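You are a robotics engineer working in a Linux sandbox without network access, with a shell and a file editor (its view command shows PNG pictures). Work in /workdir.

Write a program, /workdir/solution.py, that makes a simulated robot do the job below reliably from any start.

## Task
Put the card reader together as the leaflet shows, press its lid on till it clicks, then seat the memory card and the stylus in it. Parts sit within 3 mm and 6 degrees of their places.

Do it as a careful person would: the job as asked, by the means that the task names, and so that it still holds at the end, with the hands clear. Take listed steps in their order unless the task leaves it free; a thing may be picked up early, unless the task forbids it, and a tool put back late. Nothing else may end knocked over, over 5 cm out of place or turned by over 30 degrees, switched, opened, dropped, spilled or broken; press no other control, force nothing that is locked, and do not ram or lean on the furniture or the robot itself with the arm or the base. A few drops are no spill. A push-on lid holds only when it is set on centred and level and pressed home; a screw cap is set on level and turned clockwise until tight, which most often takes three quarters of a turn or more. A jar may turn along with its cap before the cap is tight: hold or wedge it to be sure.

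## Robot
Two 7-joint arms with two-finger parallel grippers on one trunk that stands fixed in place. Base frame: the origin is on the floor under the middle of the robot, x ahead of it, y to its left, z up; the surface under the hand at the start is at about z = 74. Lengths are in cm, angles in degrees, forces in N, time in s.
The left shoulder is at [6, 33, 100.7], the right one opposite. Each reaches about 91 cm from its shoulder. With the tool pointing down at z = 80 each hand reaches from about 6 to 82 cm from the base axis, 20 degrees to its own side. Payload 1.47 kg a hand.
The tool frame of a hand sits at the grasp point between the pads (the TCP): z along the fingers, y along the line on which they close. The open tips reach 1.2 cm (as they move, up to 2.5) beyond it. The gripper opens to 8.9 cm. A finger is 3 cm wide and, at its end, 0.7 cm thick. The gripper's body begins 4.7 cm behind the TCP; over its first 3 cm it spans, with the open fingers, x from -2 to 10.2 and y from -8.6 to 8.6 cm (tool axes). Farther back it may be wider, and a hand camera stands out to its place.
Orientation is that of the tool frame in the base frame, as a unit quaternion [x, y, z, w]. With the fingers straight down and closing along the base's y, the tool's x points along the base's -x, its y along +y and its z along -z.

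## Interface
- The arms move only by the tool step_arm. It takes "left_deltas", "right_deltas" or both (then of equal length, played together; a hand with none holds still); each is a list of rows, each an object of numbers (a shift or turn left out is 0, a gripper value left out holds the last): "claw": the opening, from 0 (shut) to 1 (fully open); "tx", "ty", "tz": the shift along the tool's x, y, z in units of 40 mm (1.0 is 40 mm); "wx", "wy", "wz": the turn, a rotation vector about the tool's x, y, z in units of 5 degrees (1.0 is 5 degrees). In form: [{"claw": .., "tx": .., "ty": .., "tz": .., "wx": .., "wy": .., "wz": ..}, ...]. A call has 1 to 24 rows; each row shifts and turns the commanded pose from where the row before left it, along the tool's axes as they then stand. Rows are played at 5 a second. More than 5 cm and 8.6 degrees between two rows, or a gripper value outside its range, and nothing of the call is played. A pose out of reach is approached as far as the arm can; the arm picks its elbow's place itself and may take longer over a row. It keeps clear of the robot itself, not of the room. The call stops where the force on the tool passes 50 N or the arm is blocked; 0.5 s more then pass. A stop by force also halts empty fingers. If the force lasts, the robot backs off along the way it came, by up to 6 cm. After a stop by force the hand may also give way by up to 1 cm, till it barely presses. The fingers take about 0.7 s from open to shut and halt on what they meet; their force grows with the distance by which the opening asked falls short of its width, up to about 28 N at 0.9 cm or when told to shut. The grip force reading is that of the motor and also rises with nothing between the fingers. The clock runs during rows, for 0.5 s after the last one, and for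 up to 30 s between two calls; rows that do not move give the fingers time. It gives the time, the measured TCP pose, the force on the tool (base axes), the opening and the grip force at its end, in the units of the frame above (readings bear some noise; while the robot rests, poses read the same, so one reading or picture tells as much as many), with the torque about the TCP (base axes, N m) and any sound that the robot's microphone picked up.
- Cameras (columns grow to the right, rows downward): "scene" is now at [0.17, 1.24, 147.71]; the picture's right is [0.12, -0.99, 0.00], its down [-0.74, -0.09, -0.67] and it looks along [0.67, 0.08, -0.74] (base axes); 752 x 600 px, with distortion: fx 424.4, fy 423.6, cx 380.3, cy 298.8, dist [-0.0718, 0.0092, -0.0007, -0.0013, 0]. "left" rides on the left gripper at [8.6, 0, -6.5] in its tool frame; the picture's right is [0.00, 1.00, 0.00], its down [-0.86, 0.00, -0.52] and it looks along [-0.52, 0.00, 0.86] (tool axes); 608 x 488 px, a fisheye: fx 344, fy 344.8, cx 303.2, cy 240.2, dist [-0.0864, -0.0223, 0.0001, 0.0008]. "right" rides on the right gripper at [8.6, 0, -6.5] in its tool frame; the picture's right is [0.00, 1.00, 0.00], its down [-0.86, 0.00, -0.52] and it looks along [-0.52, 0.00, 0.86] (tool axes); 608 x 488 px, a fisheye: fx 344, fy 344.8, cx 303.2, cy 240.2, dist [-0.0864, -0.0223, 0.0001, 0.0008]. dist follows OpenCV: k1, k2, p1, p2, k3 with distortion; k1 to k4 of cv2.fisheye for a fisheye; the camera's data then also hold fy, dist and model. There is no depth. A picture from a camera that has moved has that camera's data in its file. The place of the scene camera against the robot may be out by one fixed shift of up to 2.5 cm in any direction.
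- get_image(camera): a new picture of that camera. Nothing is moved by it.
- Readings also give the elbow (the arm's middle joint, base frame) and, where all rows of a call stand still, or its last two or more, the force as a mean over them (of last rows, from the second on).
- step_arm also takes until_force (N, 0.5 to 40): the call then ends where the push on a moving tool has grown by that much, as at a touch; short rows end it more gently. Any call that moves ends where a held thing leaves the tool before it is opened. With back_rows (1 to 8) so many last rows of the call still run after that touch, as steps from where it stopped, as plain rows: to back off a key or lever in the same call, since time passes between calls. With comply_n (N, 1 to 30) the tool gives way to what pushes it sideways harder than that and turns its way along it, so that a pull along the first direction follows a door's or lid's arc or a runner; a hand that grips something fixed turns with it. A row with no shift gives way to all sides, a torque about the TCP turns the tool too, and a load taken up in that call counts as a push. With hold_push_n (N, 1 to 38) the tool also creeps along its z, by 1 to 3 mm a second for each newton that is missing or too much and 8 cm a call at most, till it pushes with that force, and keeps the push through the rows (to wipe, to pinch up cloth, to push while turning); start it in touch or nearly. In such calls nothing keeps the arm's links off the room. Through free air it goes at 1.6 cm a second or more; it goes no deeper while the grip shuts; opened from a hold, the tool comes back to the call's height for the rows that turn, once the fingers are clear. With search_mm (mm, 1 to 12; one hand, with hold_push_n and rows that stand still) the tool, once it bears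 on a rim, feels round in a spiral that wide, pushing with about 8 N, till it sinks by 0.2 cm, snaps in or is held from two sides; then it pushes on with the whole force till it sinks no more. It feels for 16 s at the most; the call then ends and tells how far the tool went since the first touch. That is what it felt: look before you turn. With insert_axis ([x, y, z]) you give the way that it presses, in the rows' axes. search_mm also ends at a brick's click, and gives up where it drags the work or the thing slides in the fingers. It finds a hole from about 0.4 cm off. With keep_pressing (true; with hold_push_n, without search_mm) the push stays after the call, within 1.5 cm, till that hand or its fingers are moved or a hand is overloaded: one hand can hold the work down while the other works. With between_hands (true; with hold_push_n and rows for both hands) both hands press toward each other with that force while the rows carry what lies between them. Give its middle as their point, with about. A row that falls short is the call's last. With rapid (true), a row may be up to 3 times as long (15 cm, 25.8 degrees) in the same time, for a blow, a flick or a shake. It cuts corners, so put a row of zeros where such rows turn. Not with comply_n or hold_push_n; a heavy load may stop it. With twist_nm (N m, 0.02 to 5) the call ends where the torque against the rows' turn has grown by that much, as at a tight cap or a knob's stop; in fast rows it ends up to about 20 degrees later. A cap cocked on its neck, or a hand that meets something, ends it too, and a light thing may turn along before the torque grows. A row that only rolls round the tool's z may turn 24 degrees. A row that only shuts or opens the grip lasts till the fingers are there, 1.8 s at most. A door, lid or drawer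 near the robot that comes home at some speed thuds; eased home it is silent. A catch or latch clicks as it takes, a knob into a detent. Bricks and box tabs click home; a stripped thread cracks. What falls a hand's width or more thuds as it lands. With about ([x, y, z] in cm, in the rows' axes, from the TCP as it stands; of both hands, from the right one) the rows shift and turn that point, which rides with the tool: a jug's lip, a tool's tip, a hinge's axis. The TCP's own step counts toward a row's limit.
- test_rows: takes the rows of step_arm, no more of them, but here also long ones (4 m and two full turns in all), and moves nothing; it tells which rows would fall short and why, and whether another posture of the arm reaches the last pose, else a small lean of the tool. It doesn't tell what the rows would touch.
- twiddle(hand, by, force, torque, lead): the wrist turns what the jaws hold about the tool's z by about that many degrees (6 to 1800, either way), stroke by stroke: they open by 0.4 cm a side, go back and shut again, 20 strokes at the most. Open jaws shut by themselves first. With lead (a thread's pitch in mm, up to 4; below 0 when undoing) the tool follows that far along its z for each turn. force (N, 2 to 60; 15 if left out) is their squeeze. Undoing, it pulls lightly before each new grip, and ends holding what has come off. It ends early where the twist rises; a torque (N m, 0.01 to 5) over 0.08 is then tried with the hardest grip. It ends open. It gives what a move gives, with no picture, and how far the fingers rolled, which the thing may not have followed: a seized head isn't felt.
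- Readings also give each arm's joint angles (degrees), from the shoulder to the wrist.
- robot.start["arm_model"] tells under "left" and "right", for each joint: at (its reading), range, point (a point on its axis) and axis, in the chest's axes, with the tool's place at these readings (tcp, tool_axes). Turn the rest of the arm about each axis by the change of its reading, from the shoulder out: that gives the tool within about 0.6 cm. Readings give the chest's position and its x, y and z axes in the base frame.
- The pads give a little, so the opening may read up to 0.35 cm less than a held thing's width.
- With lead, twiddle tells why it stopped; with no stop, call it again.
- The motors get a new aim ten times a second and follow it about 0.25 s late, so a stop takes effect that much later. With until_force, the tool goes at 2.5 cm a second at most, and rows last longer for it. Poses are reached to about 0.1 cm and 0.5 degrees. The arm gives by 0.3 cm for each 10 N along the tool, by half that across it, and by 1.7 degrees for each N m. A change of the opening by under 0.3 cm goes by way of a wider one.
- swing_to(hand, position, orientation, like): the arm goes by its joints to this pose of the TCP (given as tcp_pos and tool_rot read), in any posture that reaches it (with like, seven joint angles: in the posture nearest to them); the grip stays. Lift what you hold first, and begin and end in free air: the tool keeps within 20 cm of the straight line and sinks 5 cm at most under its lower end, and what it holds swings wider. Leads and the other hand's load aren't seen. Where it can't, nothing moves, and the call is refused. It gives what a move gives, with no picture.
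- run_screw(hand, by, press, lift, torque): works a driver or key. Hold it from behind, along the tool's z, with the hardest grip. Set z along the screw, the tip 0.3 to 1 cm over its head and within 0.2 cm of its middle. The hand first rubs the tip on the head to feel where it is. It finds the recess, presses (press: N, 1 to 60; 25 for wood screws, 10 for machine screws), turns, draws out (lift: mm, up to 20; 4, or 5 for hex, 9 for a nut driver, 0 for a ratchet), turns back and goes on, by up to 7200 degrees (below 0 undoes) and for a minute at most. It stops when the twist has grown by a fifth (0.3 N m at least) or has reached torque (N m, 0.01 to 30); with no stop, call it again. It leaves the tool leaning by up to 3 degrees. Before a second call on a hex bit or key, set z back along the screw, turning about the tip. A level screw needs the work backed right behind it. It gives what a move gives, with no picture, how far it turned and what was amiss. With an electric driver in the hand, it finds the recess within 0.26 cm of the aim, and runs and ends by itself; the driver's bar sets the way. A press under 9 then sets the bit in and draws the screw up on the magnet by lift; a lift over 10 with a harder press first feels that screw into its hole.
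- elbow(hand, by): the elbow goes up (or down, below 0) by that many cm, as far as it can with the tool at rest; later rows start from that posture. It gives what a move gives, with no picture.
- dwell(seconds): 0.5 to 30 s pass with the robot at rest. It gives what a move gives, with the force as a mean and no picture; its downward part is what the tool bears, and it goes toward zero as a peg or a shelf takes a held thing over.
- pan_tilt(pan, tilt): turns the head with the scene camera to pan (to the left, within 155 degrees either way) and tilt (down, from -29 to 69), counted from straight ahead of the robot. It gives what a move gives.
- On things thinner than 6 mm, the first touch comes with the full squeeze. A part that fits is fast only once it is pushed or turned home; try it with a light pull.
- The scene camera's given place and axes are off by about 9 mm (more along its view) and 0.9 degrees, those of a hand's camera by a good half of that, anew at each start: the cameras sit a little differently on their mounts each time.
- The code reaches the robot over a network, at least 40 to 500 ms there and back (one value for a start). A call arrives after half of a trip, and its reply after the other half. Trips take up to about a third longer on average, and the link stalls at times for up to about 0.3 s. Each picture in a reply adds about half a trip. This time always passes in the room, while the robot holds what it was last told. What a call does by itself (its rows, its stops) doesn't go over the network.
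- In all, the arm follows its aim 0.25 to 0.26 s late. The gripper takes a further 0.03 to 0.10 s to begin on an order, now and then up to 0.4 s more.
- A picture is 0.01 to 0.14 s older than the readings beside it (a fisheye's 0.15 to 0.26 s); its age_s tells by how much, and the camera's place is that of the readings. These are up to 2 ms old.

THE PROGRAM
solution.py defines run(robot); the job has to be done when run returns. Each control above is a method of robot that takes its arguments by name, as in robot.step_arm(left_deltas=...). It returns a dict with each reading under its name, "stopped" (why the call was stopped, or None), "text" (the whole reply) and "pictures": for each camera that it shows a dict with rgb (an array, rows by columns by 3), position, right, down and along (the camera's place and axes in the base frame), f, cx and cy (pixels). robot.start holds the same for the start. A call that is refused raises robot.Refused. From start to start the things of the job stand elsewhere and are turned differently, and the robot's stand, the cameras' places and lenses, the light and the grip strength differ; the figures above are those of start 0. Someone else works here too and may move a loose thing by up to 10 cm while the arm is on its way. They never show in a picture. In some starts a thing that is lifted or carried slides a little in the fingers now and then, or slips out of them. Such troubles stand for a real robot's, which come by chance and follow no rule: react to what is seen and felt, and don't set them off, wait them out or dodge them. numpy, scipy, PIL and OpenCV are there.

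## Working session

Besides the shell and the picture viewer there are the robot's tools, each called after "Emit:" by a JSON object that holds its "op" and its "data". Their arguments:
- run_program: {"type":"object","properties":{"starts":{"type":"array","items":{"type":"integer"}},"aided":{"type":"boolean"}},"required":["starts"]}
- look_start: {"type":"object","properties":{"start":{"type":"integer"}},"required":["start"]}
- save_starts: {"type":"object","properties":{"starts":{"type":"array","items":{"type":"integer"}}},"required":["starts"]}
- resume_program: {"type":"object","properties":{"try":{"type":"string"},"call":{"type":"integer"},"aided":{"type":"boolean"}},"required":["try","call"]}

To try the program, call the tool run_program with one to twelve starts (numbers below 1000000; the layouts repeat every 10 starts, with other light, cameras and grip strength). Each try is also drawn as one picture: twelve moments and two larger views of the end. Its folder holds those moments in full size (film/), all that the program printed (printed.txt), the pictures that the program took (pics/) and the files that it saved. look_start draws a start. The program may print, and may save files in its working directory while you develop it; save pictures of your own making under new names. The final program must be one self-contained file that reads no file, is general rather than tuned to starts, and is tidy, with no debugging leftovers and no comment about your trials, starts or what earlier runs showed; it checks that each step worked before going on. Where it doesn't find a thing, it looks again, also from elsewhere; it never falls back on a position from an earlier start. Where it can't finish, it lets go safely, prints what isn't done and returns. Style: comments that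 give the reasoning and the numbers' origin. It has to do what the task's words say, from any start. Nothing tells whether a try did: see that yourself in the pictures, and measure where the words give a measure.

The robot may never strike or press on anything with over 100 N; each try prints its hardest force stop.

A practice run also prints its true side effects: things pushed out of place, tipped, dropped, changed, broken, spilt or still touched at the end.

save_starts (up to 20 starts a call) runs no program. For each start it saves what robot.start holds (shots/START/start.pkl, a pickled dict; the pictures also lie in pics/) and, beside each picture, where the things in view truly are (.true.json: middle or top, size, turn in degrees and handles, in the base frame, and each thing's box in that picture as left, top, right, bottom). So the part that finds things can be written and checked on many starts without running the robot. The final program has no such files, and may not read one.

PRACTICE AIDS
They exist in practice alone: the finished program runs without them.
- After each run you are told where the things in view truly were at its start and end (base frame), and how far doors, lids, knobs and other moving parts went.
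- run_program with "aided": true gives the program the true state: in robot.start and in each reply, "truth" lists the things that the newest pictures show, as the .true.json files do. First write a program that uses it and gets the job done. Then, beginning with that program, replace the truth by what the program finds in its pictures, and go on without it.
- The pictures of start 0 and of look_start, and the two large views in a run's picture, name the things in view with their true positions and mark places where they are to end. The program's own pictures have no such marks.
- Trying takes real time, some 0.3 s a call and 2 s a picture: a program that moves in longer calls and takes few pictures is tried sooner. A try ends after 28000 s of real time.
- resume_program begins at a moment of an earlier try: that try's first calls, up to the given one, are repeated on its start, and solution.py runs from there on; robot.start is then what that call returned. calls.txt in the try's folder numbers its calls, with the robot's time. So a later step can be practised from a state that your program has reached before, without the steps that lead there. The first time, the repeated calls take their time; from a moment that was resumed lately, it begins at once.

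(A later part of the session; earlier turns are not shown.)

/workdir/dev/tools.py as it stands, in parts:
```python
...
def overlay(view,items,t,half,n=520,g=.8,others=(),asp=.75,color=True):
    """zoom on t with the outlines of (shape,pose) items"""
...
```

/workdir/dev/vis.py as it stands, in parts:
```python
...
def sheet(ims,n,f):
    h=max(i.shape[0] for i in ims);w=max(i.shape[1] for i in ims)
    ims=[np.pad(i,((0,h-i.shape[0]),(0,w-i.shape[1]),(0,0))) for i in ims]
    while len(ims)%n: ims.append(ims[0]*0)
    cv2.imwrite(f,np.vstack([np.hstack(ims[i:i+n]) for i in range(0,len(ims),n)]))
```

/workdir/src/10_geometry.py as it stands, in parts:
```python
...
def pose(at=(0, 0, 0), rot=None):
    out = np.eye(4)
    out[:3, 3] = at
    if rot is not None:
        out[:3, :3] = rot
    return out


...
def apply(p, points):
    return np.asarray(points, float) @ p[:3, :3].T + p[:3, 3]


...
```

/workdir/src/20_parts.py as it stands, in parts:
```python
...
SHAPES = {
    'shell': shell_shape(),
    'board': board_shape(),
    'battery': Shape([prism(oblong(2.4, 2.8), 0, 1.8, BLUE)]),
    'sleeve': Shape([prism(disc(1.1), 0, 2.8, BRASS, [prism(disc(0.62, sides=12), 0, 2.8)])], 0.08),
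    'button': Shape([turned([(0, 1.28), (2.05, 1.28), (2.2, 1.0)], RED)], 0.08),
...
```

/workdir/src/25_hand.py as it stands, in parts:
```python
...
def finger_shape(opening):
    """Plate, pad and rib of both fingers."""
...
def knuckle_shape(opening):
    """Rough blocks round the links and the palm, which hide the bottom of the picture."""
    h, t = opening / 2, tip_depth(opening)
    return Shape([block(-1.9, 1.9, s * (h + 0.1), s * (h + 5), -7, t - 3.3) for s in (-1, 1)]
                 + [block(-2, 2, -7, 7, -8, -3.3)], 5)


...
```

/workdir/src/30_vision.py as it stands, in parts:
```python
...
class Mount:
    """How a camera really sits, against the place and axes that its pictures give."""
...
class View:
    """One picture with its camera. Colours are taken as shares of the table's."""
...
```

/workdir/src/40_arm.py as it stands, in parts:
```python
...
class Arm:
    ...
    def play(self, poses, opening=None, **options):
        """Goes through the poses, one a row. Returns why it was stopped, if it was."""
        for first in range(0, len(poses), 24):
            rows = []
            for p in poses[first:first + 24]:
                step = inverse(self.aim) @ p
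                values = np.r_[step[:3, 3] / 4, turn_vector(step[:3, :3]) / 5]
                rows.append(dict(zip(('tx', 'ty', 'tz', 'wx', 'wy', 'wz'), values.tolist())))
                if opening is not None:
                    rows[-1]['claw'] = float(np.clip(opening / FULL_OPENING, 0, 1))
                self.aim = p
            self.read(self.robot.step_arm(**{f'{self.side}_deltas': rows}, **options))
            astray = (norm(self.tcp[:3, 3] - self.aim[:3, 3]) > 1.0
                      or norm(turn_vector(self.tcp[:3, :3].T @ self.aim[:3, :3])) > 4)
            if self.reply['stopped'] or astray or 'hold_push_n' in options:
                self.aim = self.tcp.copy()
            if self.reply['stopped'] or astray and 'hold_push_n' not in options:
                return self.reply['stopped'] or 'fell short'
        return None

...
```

```bash
cd /workdir; cut -c1-420 runs/006_start7/printed.txt | head -90
```

```text
left hand would fall short: row 1 (row 1: the arm is stretched; short by 18.9 cm and 4.0 degrees; no clear posture reaches the last pose from here)
{'leaflet': '[86.  -1.5 74. ] y-86.0 t0.0', 'stand': '[ 72.56 -24.85  73.83] y90.2 t0.0', 'rack': '[ 64.09 -18.37  74.05] y89.9 t0.0', 'cradle': '[62.65 15.1  73.98] y89.7 t0.0', 'card holder': '[ 72.03 -13.33  73.93] y89.9 t0.0', 'lid': '[51.1  16.6  73.78] y-71.6 t0.0', 'battery': '[58.42  6.66 73.87] y120.2 t0.0', 'board': '[70.49  5.62 73.96] y-145.6 t0.0', 'button': '[72.82 11.36 73.94] y2.2 t0.0', 'pipe': '[58.
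shell left 3.9540868357612515 [ 44.77 -11.73  76.75] y78.1 t180.0 [46.  0. 74.] y0.0 t0.0
 held 0.4818140938818857 5.06
 set [46.16  0.12 73.83] y0.0 t0.0
board plan left True 4.4 w 0.78 pick [71.75  5.03 77.66] y-145.6 t165.0 drop [44.06  1.32 78.23] y0.0 t165.0 0.6
 held 0.68 open 0.8 mm[-0.6  0.  -0.7] deg[-0.  -0.2 -0. ]
 sight 65 mm[ 1.5  2.  33. ] deg[-0.   0.1 -0.1] agr 0.71 0.68 sd [0.22 0.09 0.22]
   landed [-0.67 -1.06  1.55]
 sight 68 mm[-0.9 -1.2 10.3] deg[0.1 0.1 0.2] agr 0.74 0.60 sd [0.22 0.09 0.22]
   landed [-0.17 -0.55  0.37]
 sight 71 mm[-0.1 -0.2  8.8] deg[-0.2 -0.1  0.1] agr 0.69 0.62 sd [0.21 0.09 0.22]
 down True left mm -0.3 drift [0.9 0.9] F [-0.9  0.   0.3]
 sight 74 mm[ 0.1 -0.2 -0.1] deg[-0.4 -0.3  0.1] agr 0.72 0.69
 push 5 left mm -0.3 [-0.6 -0.8  5.5] {}
 sight 77 mm[ 0.2 -0.  -0.1] deg[-0.3 -0.3  0.1] agr 0.70 0.70
battery plan left True 4.5 w 2.4 pick [58.42  6.66 77.62] y30.2 t180.0 drop [49.15 -0.68 77.86] y89.7 t179.5 3.8
 held 0.57 open 2.42 mm[0.2 2.2 0.7] deg[ 0.9 -0.   0.1]
 sight 100 mm[-1.  -2.9 30.5] deg[-0.  -0.4 -0. ] agr 0.43 0.71 sd [0.31 0.66 0.82]
   landed [-0.49  0.83 -1.92]
 sight 103 mm[ 1.2 -1.   9.6] deg[ 0.2 -0.4  0.4] agr 0.42 0.64 sd [0.32 0.83 0.92]
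   landed [ 0.67  0.28 -1.28]
 sight 106 mm[-0.7 -0.3 10.2] deg[ 0.1 -0.4 -0.2] agr 0.46 0.61 sd [0.3  0.79 0.89]
   landed [-0.38 -0.29  0.55]
 sight 109 mm[ 0.9  0.4 12.1] deg[ 0.1 -0.3 -0.2] agr 0.45 0.61 sd [0.29 0.8  0.9 ]
 down True left mm 1.9 drift [-0.3  0.7] F [-0.1 -0.2  0. ]
 sight 112 mm[ 0.5 -0.7  2.4] deg[-0.4 -0.3 -0.2] agr 0.45 0.58
 push 5 left mm 1.9 [-1.3  0.6  4.6] {}
 sight 115 mm[ 0.  -0.2  2.6] deg[-0.6 -0.2 -0.4] agr 0.44 0.57
sleeve plan right True 5.1 w 1.1 pick [66.74 -4.89 78.26] y21.2 t180.0 drop [49.04  2.4  78.42] y-90.7 t179.6 1.9
 held 0.73 open 1.02 mm[ 1.   0.  -0.4] deg[ -1.8  -0.3 165. ]
 sight 137 mm[ 2.  -0.6 30.8] deg[-1.1  1.2 -0. ] agr 0.74 0.60 sd [0.15 0.6  0.64]
   landed [ 1.76  1.58 -0.95]
 sight 140 mm[ 0.2 -1.8  6.9] deg[-0.7  0.1  0. ] agr 0.57 0.67 sd [0.18 0.78 0.79]
   landed [ 0.8  -0.64 -0.59]
 sight 143 mm[-0.4 -1.2  7.6] deg[-0.7  0.2 -0. ] agr 0.66 0.68 sd [0.16 0.69 0.68]
   landed [-0.62  0.95  0.27]
 sight 146 mm[0.3 0.2 8.7] deg[-0.5 -0.   0. ] agr 0.72 0.68 sd [0.16 0.7  0.71]
 down True left mm 5.2 drift [ 0.9 -0.8] F [-0.7  0.2  0. ]
 sight 149 mm[ 0.3 -0.6  5.5] deg[-0.3 -0.4 -0. ] agr 0.60 0.71
 search time_s: 316.6|left_tcp_pos: [48.88, 12.2, 84.58]|left_tool_rot: [0.68, 0.681, -0.194, 0.193]|left_wrist_force: [-0.2, -0.6, -0.7]|left_mean force: [-0.02, 0.06, -0.06]|left_ft_torque: [0.0, -0.01, -0.03]|left_grip_width: 8.87|left_finger_force: 0.1|left_joint angles: [7.3, 9.0, 9.0, 132.1, 48.4, 40.3, 68.0]|left_elbow: [15.71, 3
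 left mm 1.0 drift [ 0.5 -0.1]
 sight 152 mm[-0.8 -0.   1.1] deg[-0.2  0.4  0. ] agr 0.54 0.68
button plan left True 4.2 w 1.28 pick [72.95 11.45 77.47] y-147.8 t165.0 drop [43.38 -0.9  78.6 ] y62.2 t164.7 1.8
 held 0.03 open 1.27 mm[-1.9 -0.  -0.7] deg[  0.1  -0.4 -30. ]
 sight 176 mm[-0.1 -1.  30.9] deg[-0.7  0.8  0. ] agr 0.38 0.79 sd [0.34 1.95 0.7 ]
   landed [ 0.05 -1.37 -3.16]
 sight 179 mm[1.4 0.5 4.7] deg[ 0.  -0.2  0. ] agr 0.35 0.72 sd [0.32 1.17 0.56]
   landed [ 0.21 -0.68 -0.96]
 sight 182 mm[1.  1.  7.3] deg[-0.1  0.2  0. ] agr 0.34 0.70 sd [0.25 0.76 0.42]
   landed [-0.7   0.27 -0.85]
 sight 185 mm[-0.  -1.1  7.6] deg[-0.2  0.6 -0. ] agr 0.39 0.73 sd [0.28 0.84 0.43]
 down True left mm 5.1 drift [-0.1 -0.1] F [0.5 0.3 0.2]
 sight 188 mm[-0.2 -0.9  4.8] deg[-0.1  0.4  0. ] agr 0.29 0.65
 search time_s: 395.0|left_tcp_pos: [43.81, -1.13, 78.35]|left_tool_rot: [0.685, 0.716, -0.088, 0.098]|left_wrist_force: [-0.5, 0.5, 0.1]|left_mean force: [-0.62, 0.28, 5.41]|left_ft_torque: [0.01, 0.0, 0.03]|left_grip_width: 1.27|left_finger_force: 20.7|left_joint angles: [41.4, 19.9, -0.8, 128.3, 28.5, 23.5, 107.9]|left_elbow: [17.13,
 left mm -0.3 drift [ 4.  -0.1]
 sight 191 mm[-2.9  2.5 -0.8] deg[ 1.  -0.9 -0. ] agr 0.33 0.18
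pipe plan left True 6.1 w 0.98 pick [59.03 -5.88 78.18] y-128.0 t165.0 drop [46.12 -0.66 78.9 ] y-161.5 t165.1 2.9
 held 0.65 open 0.98 mm[ 1.5 -0.2 -0.4] deg[  1.5  -3.1 -60. ]
 sight 215 mm[-1.9  0.4 33.6] deg[ 0.8 -0.2 -0. ] agr 0.61 0.73 sd [0.18 0.74 0.61]
   landed [ 0.89 -0.07 -0.31]
 sight 218 mm[-0.1 -1.   8.9] deg[-0.6  0.3 -0. ] agr 0.56 0.60 sd [0.22 0.88 0.66]
   landed [0.01 0.31 1.2 ]
 sight 221 mm[0.1 0.5 9.9] deg[ 0.1 -0.   0. ] agr 0.57 0.57 sd [0.2  0.82 0.65]
   landed [-0.15 -0.57 -1.18]
 sight 224 mm[-0.6 -1.4  8.5] deg[-0.3  0.2  0. ] agr 0.53 0.50 sd [0.22 0.91 0.7 ]
 down True left mm 1.2 drift [ 0.2 -0.4] F [-0.1  0.2  0.1]
 sight 227 mm[-0.6 -0.8  1.2] deg[-0.8  0.4 -0. ] agr 0.42 0.54
 push 5 left mm 1.4 [-1.1  0.6  5.6] {}
 sight 230 mm[-0.4 -0.5  0.7] deg[-1.3  0.5  0. ] agr 0.42 0.53
lid plan right True 3.3 w 5.6 pick [51.1  16.6  77.19] y-71.6 t180.0 drop [46.59 -0.28 77.44] y3.5 t179.7 0.6
 held 0.65 open 5.61 mm[0.4 0.1 2.6] deg[0.1 0.3 0.1]
 sight 252 mm[-0.1  2.1 38.7] deg[ 0.   0.6 -0.1] agr 0.72 0.39 sd [0.14 0.07 0.12]
   landed [-3.24  1.22 -1.95]
 sight 255 mm[-3.5  1.1  9.8] deg[-0.   0.8  0.9] agr 0.78 0.38 sd [0.12 0.06 0.11]
   landed [-1.    1.72 -1.16]
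 sight 258 mm[-1.1  1.7 11. ] deg[-0.   0.5 -0.4] agr 0.79 0.45 sd [0.12 0.06 0.11]
   landed [-0.54 -0.29 -0.08]
 sight 261 mm[-0.7 -0.2 11.5] deg[-0.1  0.5 -0.4] agr 0.79 0.37 sd [0.12 0.06 0.11]
 down True left mm 8.5 drift [0.6 0.4] F [0.8 0.1 0.5]
 sight 264 mm[-0.2  0.   8.6] deg[-0.   0.4 -0.1] agr 0.79 0.48
 push 6 left mm 8.1 [ 0.3 -0.6  6.7] {}
 push 12 left mm 7.3 [-0.8 -1.3 11.1] {}
 push 25 left mm -5.1 [-1.7 -1.  19.5] {}
 sight 269 mm[ 1.6  2.4 -5.5] deg[-0.3  0.6 -0.3] agr 0.08 0.56
card plan right True 4.4 w 0.21 pick [ 72.14 -13.52  78.91] y-89.0 t175.3 drop [44.94  1.31 79.08] y2.0 t179.2 1.2
 held 0.49 open 0.19 mm[-0.2 -0.1  0. ] deg[ 0.  -0.  -0.1]
 sight 292 mm[ 0.5 -0.1 26.3] deg[ 0.2  0.6 -0.2] agr 0.67 0.26 sd [0.48 0.32 1.2 ]
   landed [ 0.92 -1.53 -0.49]
 sight 295 mm[ 0.5 -0.7 19.5] deg[ 0.2  0.2 -0.8] agr 0.53 0.29 sd [0.49 0.25 2.86]
```

View /workdir/runs/006_start7/film.png

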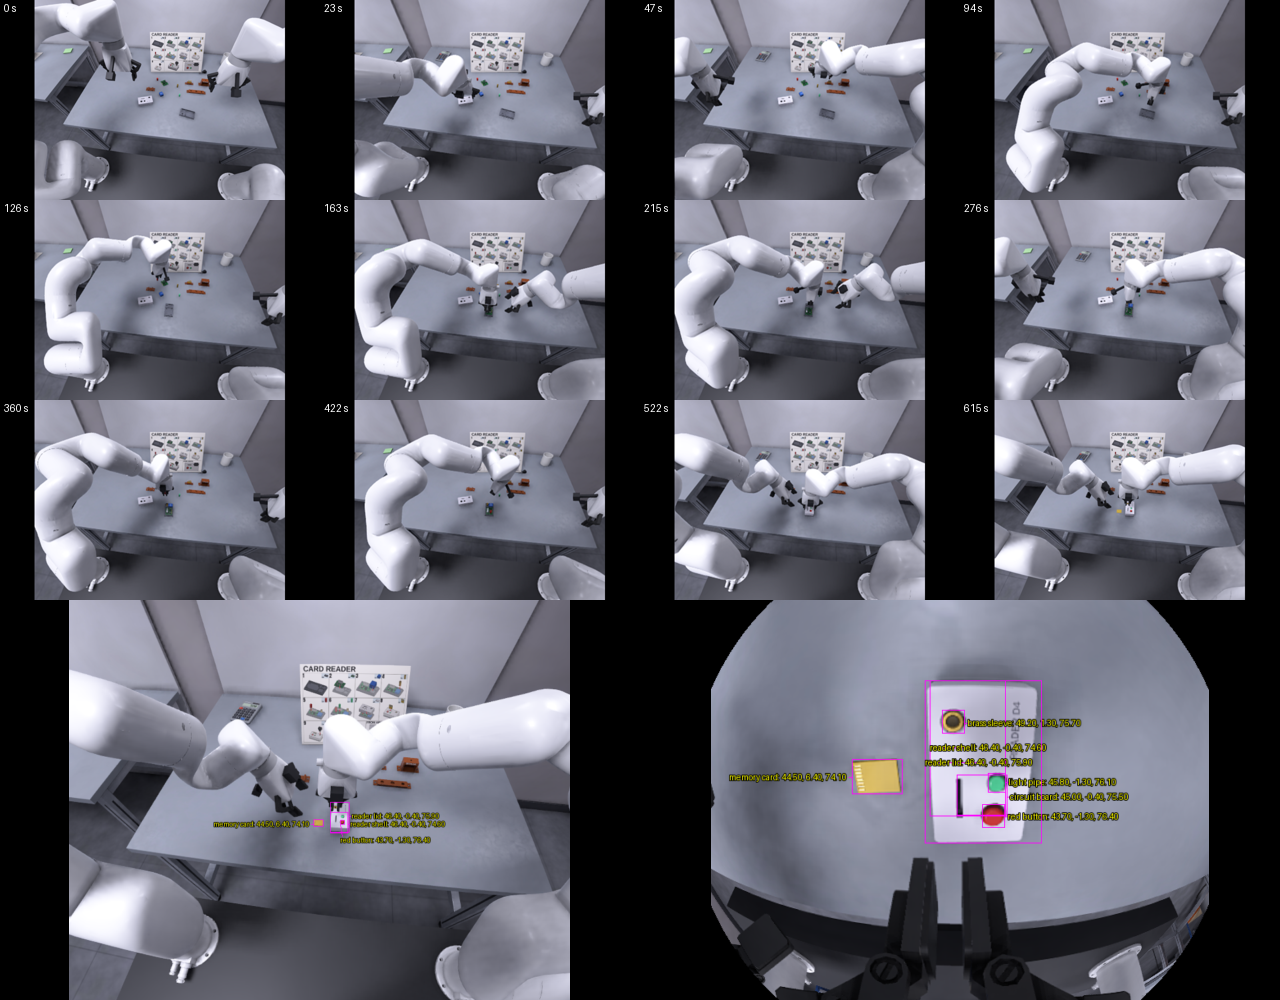

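```bash
cd /workdir; cat > dev/logs.py <<'E'
from tools import *
def load(run):
    L=pickle.load(open(f'/workdir/runs/{run}/log.pkl','rb'));V={};C={}
    for e in L:
        if e[0]=='view':
            d=e[1];g=d['given']
            v=View(dict(rgb=cv2.imdecode(d['rgb'],1),right=g[:3,0],down=g[:3,1],along=g[:3,2],position=g[:3,3],f=d['focal'][0],fy=d['focal'][1],cx=d['middle'][0],cy=d['middle'][1],dist=d['dist'],model='fisheye'),Mount(d['error']))
            v.tool=d['tool'];v.side=d['side'];v.n=d['n'];v.things=e[2];v.load=e[3];v.hand=[]
            for y,p in d['hand']:
                o=round(2*(y-1.42),2);v.hand+=[(finger_shape(o),p),(knuckle_shape(o),p)]
            V[d['n']]=v
        elif e[0]=='call': C[e[1]]=e
    return V,C
def raw(v): return np.ascontiguousarray(v.rgb[::-1,::-1,::-1])
def tcp_of(c,side): r=c[4];return pose(r[side+'_tcp_pos'],Rotation.from_quat(r[side+'_tool_rot']).as_matrix())
E
cat > dev/t9.py <<'E'
from logs import *
V,C=load('006_start7')
print(len(V),sorted(V))
for n in range(262,270): print(n,C[n][2],C[n][3],C[n][4]['text'][-260:].replace('\n','|') if C[n][2]=='step_arm' else '')
print(C[150][4]['text'][-420:]); print(C[189][4]['text'][-420:]);print(C[305][4]['text'][-420:]);print(set(k for c in C.values() for k in c[4]))
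ims=[]
for n in (70,105,145,184,223,260,268,300):
    own,side=V[n],V[n+1];name,ih=own.load
    it=[(SHAPES[name],own.tool@ih)]+[(SHAPES[k],own.things[k]) for k in ('shell',)+(('board',) if n>72 else ())+(('lid',) if n>280 else ())]
    c=apply(*it[0][::-1][:1],[0,0,0])
    ims+=[overlay(own,it,c,4.5,480),overlay(side,it,c,4.5,480)]
sheet(ims,4,'v/a.png')
E
python dev/t9.py; ls -l --time-style=full-iso runs/006_start7/pics/*.png | awk '{print $7,$9}' | sed -n '1p;5p;10p;20p;40p;60p;80p;100p'
```

```text
129 [6, 9, 12, 15, 19, 22, 25, 28, 33, 36, 42, 47, 50, 53, 59, 64, 65, 67, 68, 70, 71, 73, 74, 76, 77, 80, 81, 86, 89, 95, 99, 100, 102, 103, 105, 106, 108, 109, 111, 112, 114, 115, 118, 119, 123, 126, 132, 136, 137, 139, 140, 142, 143, 145, 146, 148, 149, 151, 152, 155, 156, 161, 164, 170, 175, 176, 178, 179, 181, 182, 184, 185, 187, 188, 190, 191, 194, 195, 201, 204, 210, 214, 215, 217, 218, 220, 221, 223, 224, 226, 227, 229, 230, 233, 234, 238, 241, 247, 251, 252, 254, 255, 257, 258, 260, 261, 263, 264, 268, 269, 272, 273, 278, 281, 287, 291, 292, 294, 295, 297, 298, 300, 301, 303, 304, 306, 307, 310, 311]
262 step_arm {'right_deltas': 16, 'until_force': 3} 00.69]|chest axes: [[1.0, 0.0, 0.0], [0.0, 1.0, 0.0], [0.0, 0.0, 1.0]]|head pan, tilt: [6.5, 52.8]|stopped in row 6 (right hand): the force on the tool changed by as much as was asked; the commanded pose now lies on the row's line, as far along as the tool got
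263 get_image {'camera': 'right'} 
264 get_image {'camera': 'left'} 
265 step_arm {'right_deltas': 8, 'hold_push_n': 6} , -26.7, 42.0, 56.0]|right_elbow: [24.26, -28.43, 123.67]|right joints allow a turn about the tool's z of: [180.0, -250.0]|chest position: [-0.02, -0.01, 100.69]|chest axes: [[1.0, 0.0, 0.0001], [0.0, 1.0, 0.0], [-0.0001, 0.0, 1.0]]|head pan, tilt: [6.5, 52.8]
266 step_arm {'right_deltas': 8, 'hold_push_n': 12} , -26.9, 42.1, 56.1]|right_elbow: [24.46, -28.08, 123.55]|right joints allow a turn about the tool's z of: [180.0, -250.0]|chest position: [-0.03, -0.01, 100.69]|chest axes: [[1.0, 0.0, 0.0002], [0.0, 1.0, 0.0], [-0.0002, 0.0, 1.0]]|head pan, tilt: [6.5, 52.8]
267 step_arm {'right_deltas': 8, 'hold_push_n': 25} , -28.3, 40.7, 57.0]|right_elbow: [25.04, -27.66, 122.87]|right joints allow a turn about the tool's z of: [180.0, -250.0]|chest position: [-0.04, -0.01, 100.69]|chest axes: [[1.0, 0.0, 0.0003], [0.0, 1.0, 0.0], [-0.0003, 0.0, 1.0]]|head pan, tilt: [6.5, 52.8]
268 get_image {'camera': 'right'} 
269 get_image {'camera': 'left'} 
ight_grip_width: 1.02
right_finger_force: 21.1
right_joint angles: [12.6, 32.1, 27.0, 109.1, -17.4, 42.9, -55.1]
right_elbow: [24.37, -26.3, 123.14]
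right joints allow a turn about the tool's z of: [280.0, -140.0]
the right tool went since the first touch: [-0.11, 0.0, -0.4]
chest position: [-0.02, -0.02, 100.69]
chest axes: [[1.0, 0.0, 0.0001], [0.0, 1.0, 0.0001], [-0.0001, -0.0001, 1.0]]
head pan, tilt: [6.5, 52.8]
7.8]
right_elbow: [10.82, -31.02, 129.8]
left joints allow a turn about the tool's z of: [350.0, -80.0]
the left tool went since the first touch: [0.32, 0.1, -0.54]
chest position: [-0.01, -0.01, 100.69]
chest axes: [[1.0, 0.0, 0.0], [0.0, 1.0, 0.0], [0.0, 0.0, 1.0]]
head pan, tilt: [6.5, 52.8]
stopped in row 3 (left hand): it sank and bears again, or is held from two sides; the commanded pose is now the measured one
.02]
right_grip_width: 0.19
right_finger_force: 17.3
right_joint angles: [8.2, 24.5, 35.6, 116.9, -21.8, 43.9, 53.9]
right_elbow: [21.33, -27.83, 125.51]
right joints allow a turn about the tool's z of: [130.0, -250.0]
the right tool went since the first touch: [0.04, -0.03, -0.04]
chest position: [-0.02, -0.01, 100.69]
chest axes: [[1.0, 0.0, 0.0001], [0.0, 1.0, 0.0], [-0.0001, 0.0, 1.0]]
head pan, tilt: [6.5, 52.8]
{'taken', 'stopped in row 10 (left hand)', 'text', 'right_wrist_force', "left joints allow a turn about the tool's z of", 'left_joint angles', 'left_grip_width', 'stopped in row 12 (left hand)', 'left hand would fall short', 'right_tcp_pos', 'right_ft_torque', 'right_finger_force', 'right_tool_rot', 'stopped in row 3 (left hand)', 'the right tool went since the first touch', 'right_elbow', 'stopped in row 6 (left hand)', 'right_grip_width', 'stopped in row 5 (right hand)', 'stopped', 'right_joint angles', 'stopped in row 11 (left hand)', 'left_tcp_pos', 'head pan, tilt', 'left_wrist_force', 'chest axes', 'the left tool went since the first touch', 'left_mean force', 'left_ft_torque',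 'chest position', "right joints allow a turn about the tool's z of", 'left_tool_rot', 'time_s', 'stopped in row 13 (left hand)', 'stopped in row 2 (right hand)', 'stopped in row 6 (right hand)', 'left_finger_force', 'left_elbow', 'right_mean force'}
00:00:00.000000000 runs/006_start7/pics/000_left.png
00:00:00.000000000 runs/006_start7/pics/008_left.png
00:00:00.000000000 runs/006_start7/pics/028_right.png
00:00:00.000000000 runs/006_start7/pics/081_left.png
00:00:00.000000000 runs/006_start7/pics/128_right.png
00:00:00.000000000 runs/006_start7/pics/175_right.png
00:00:00.000000000 runs/006_start7/pics/222_right.png
00:00:00.000000000 runs/006_start7/pics/273_right.png
```

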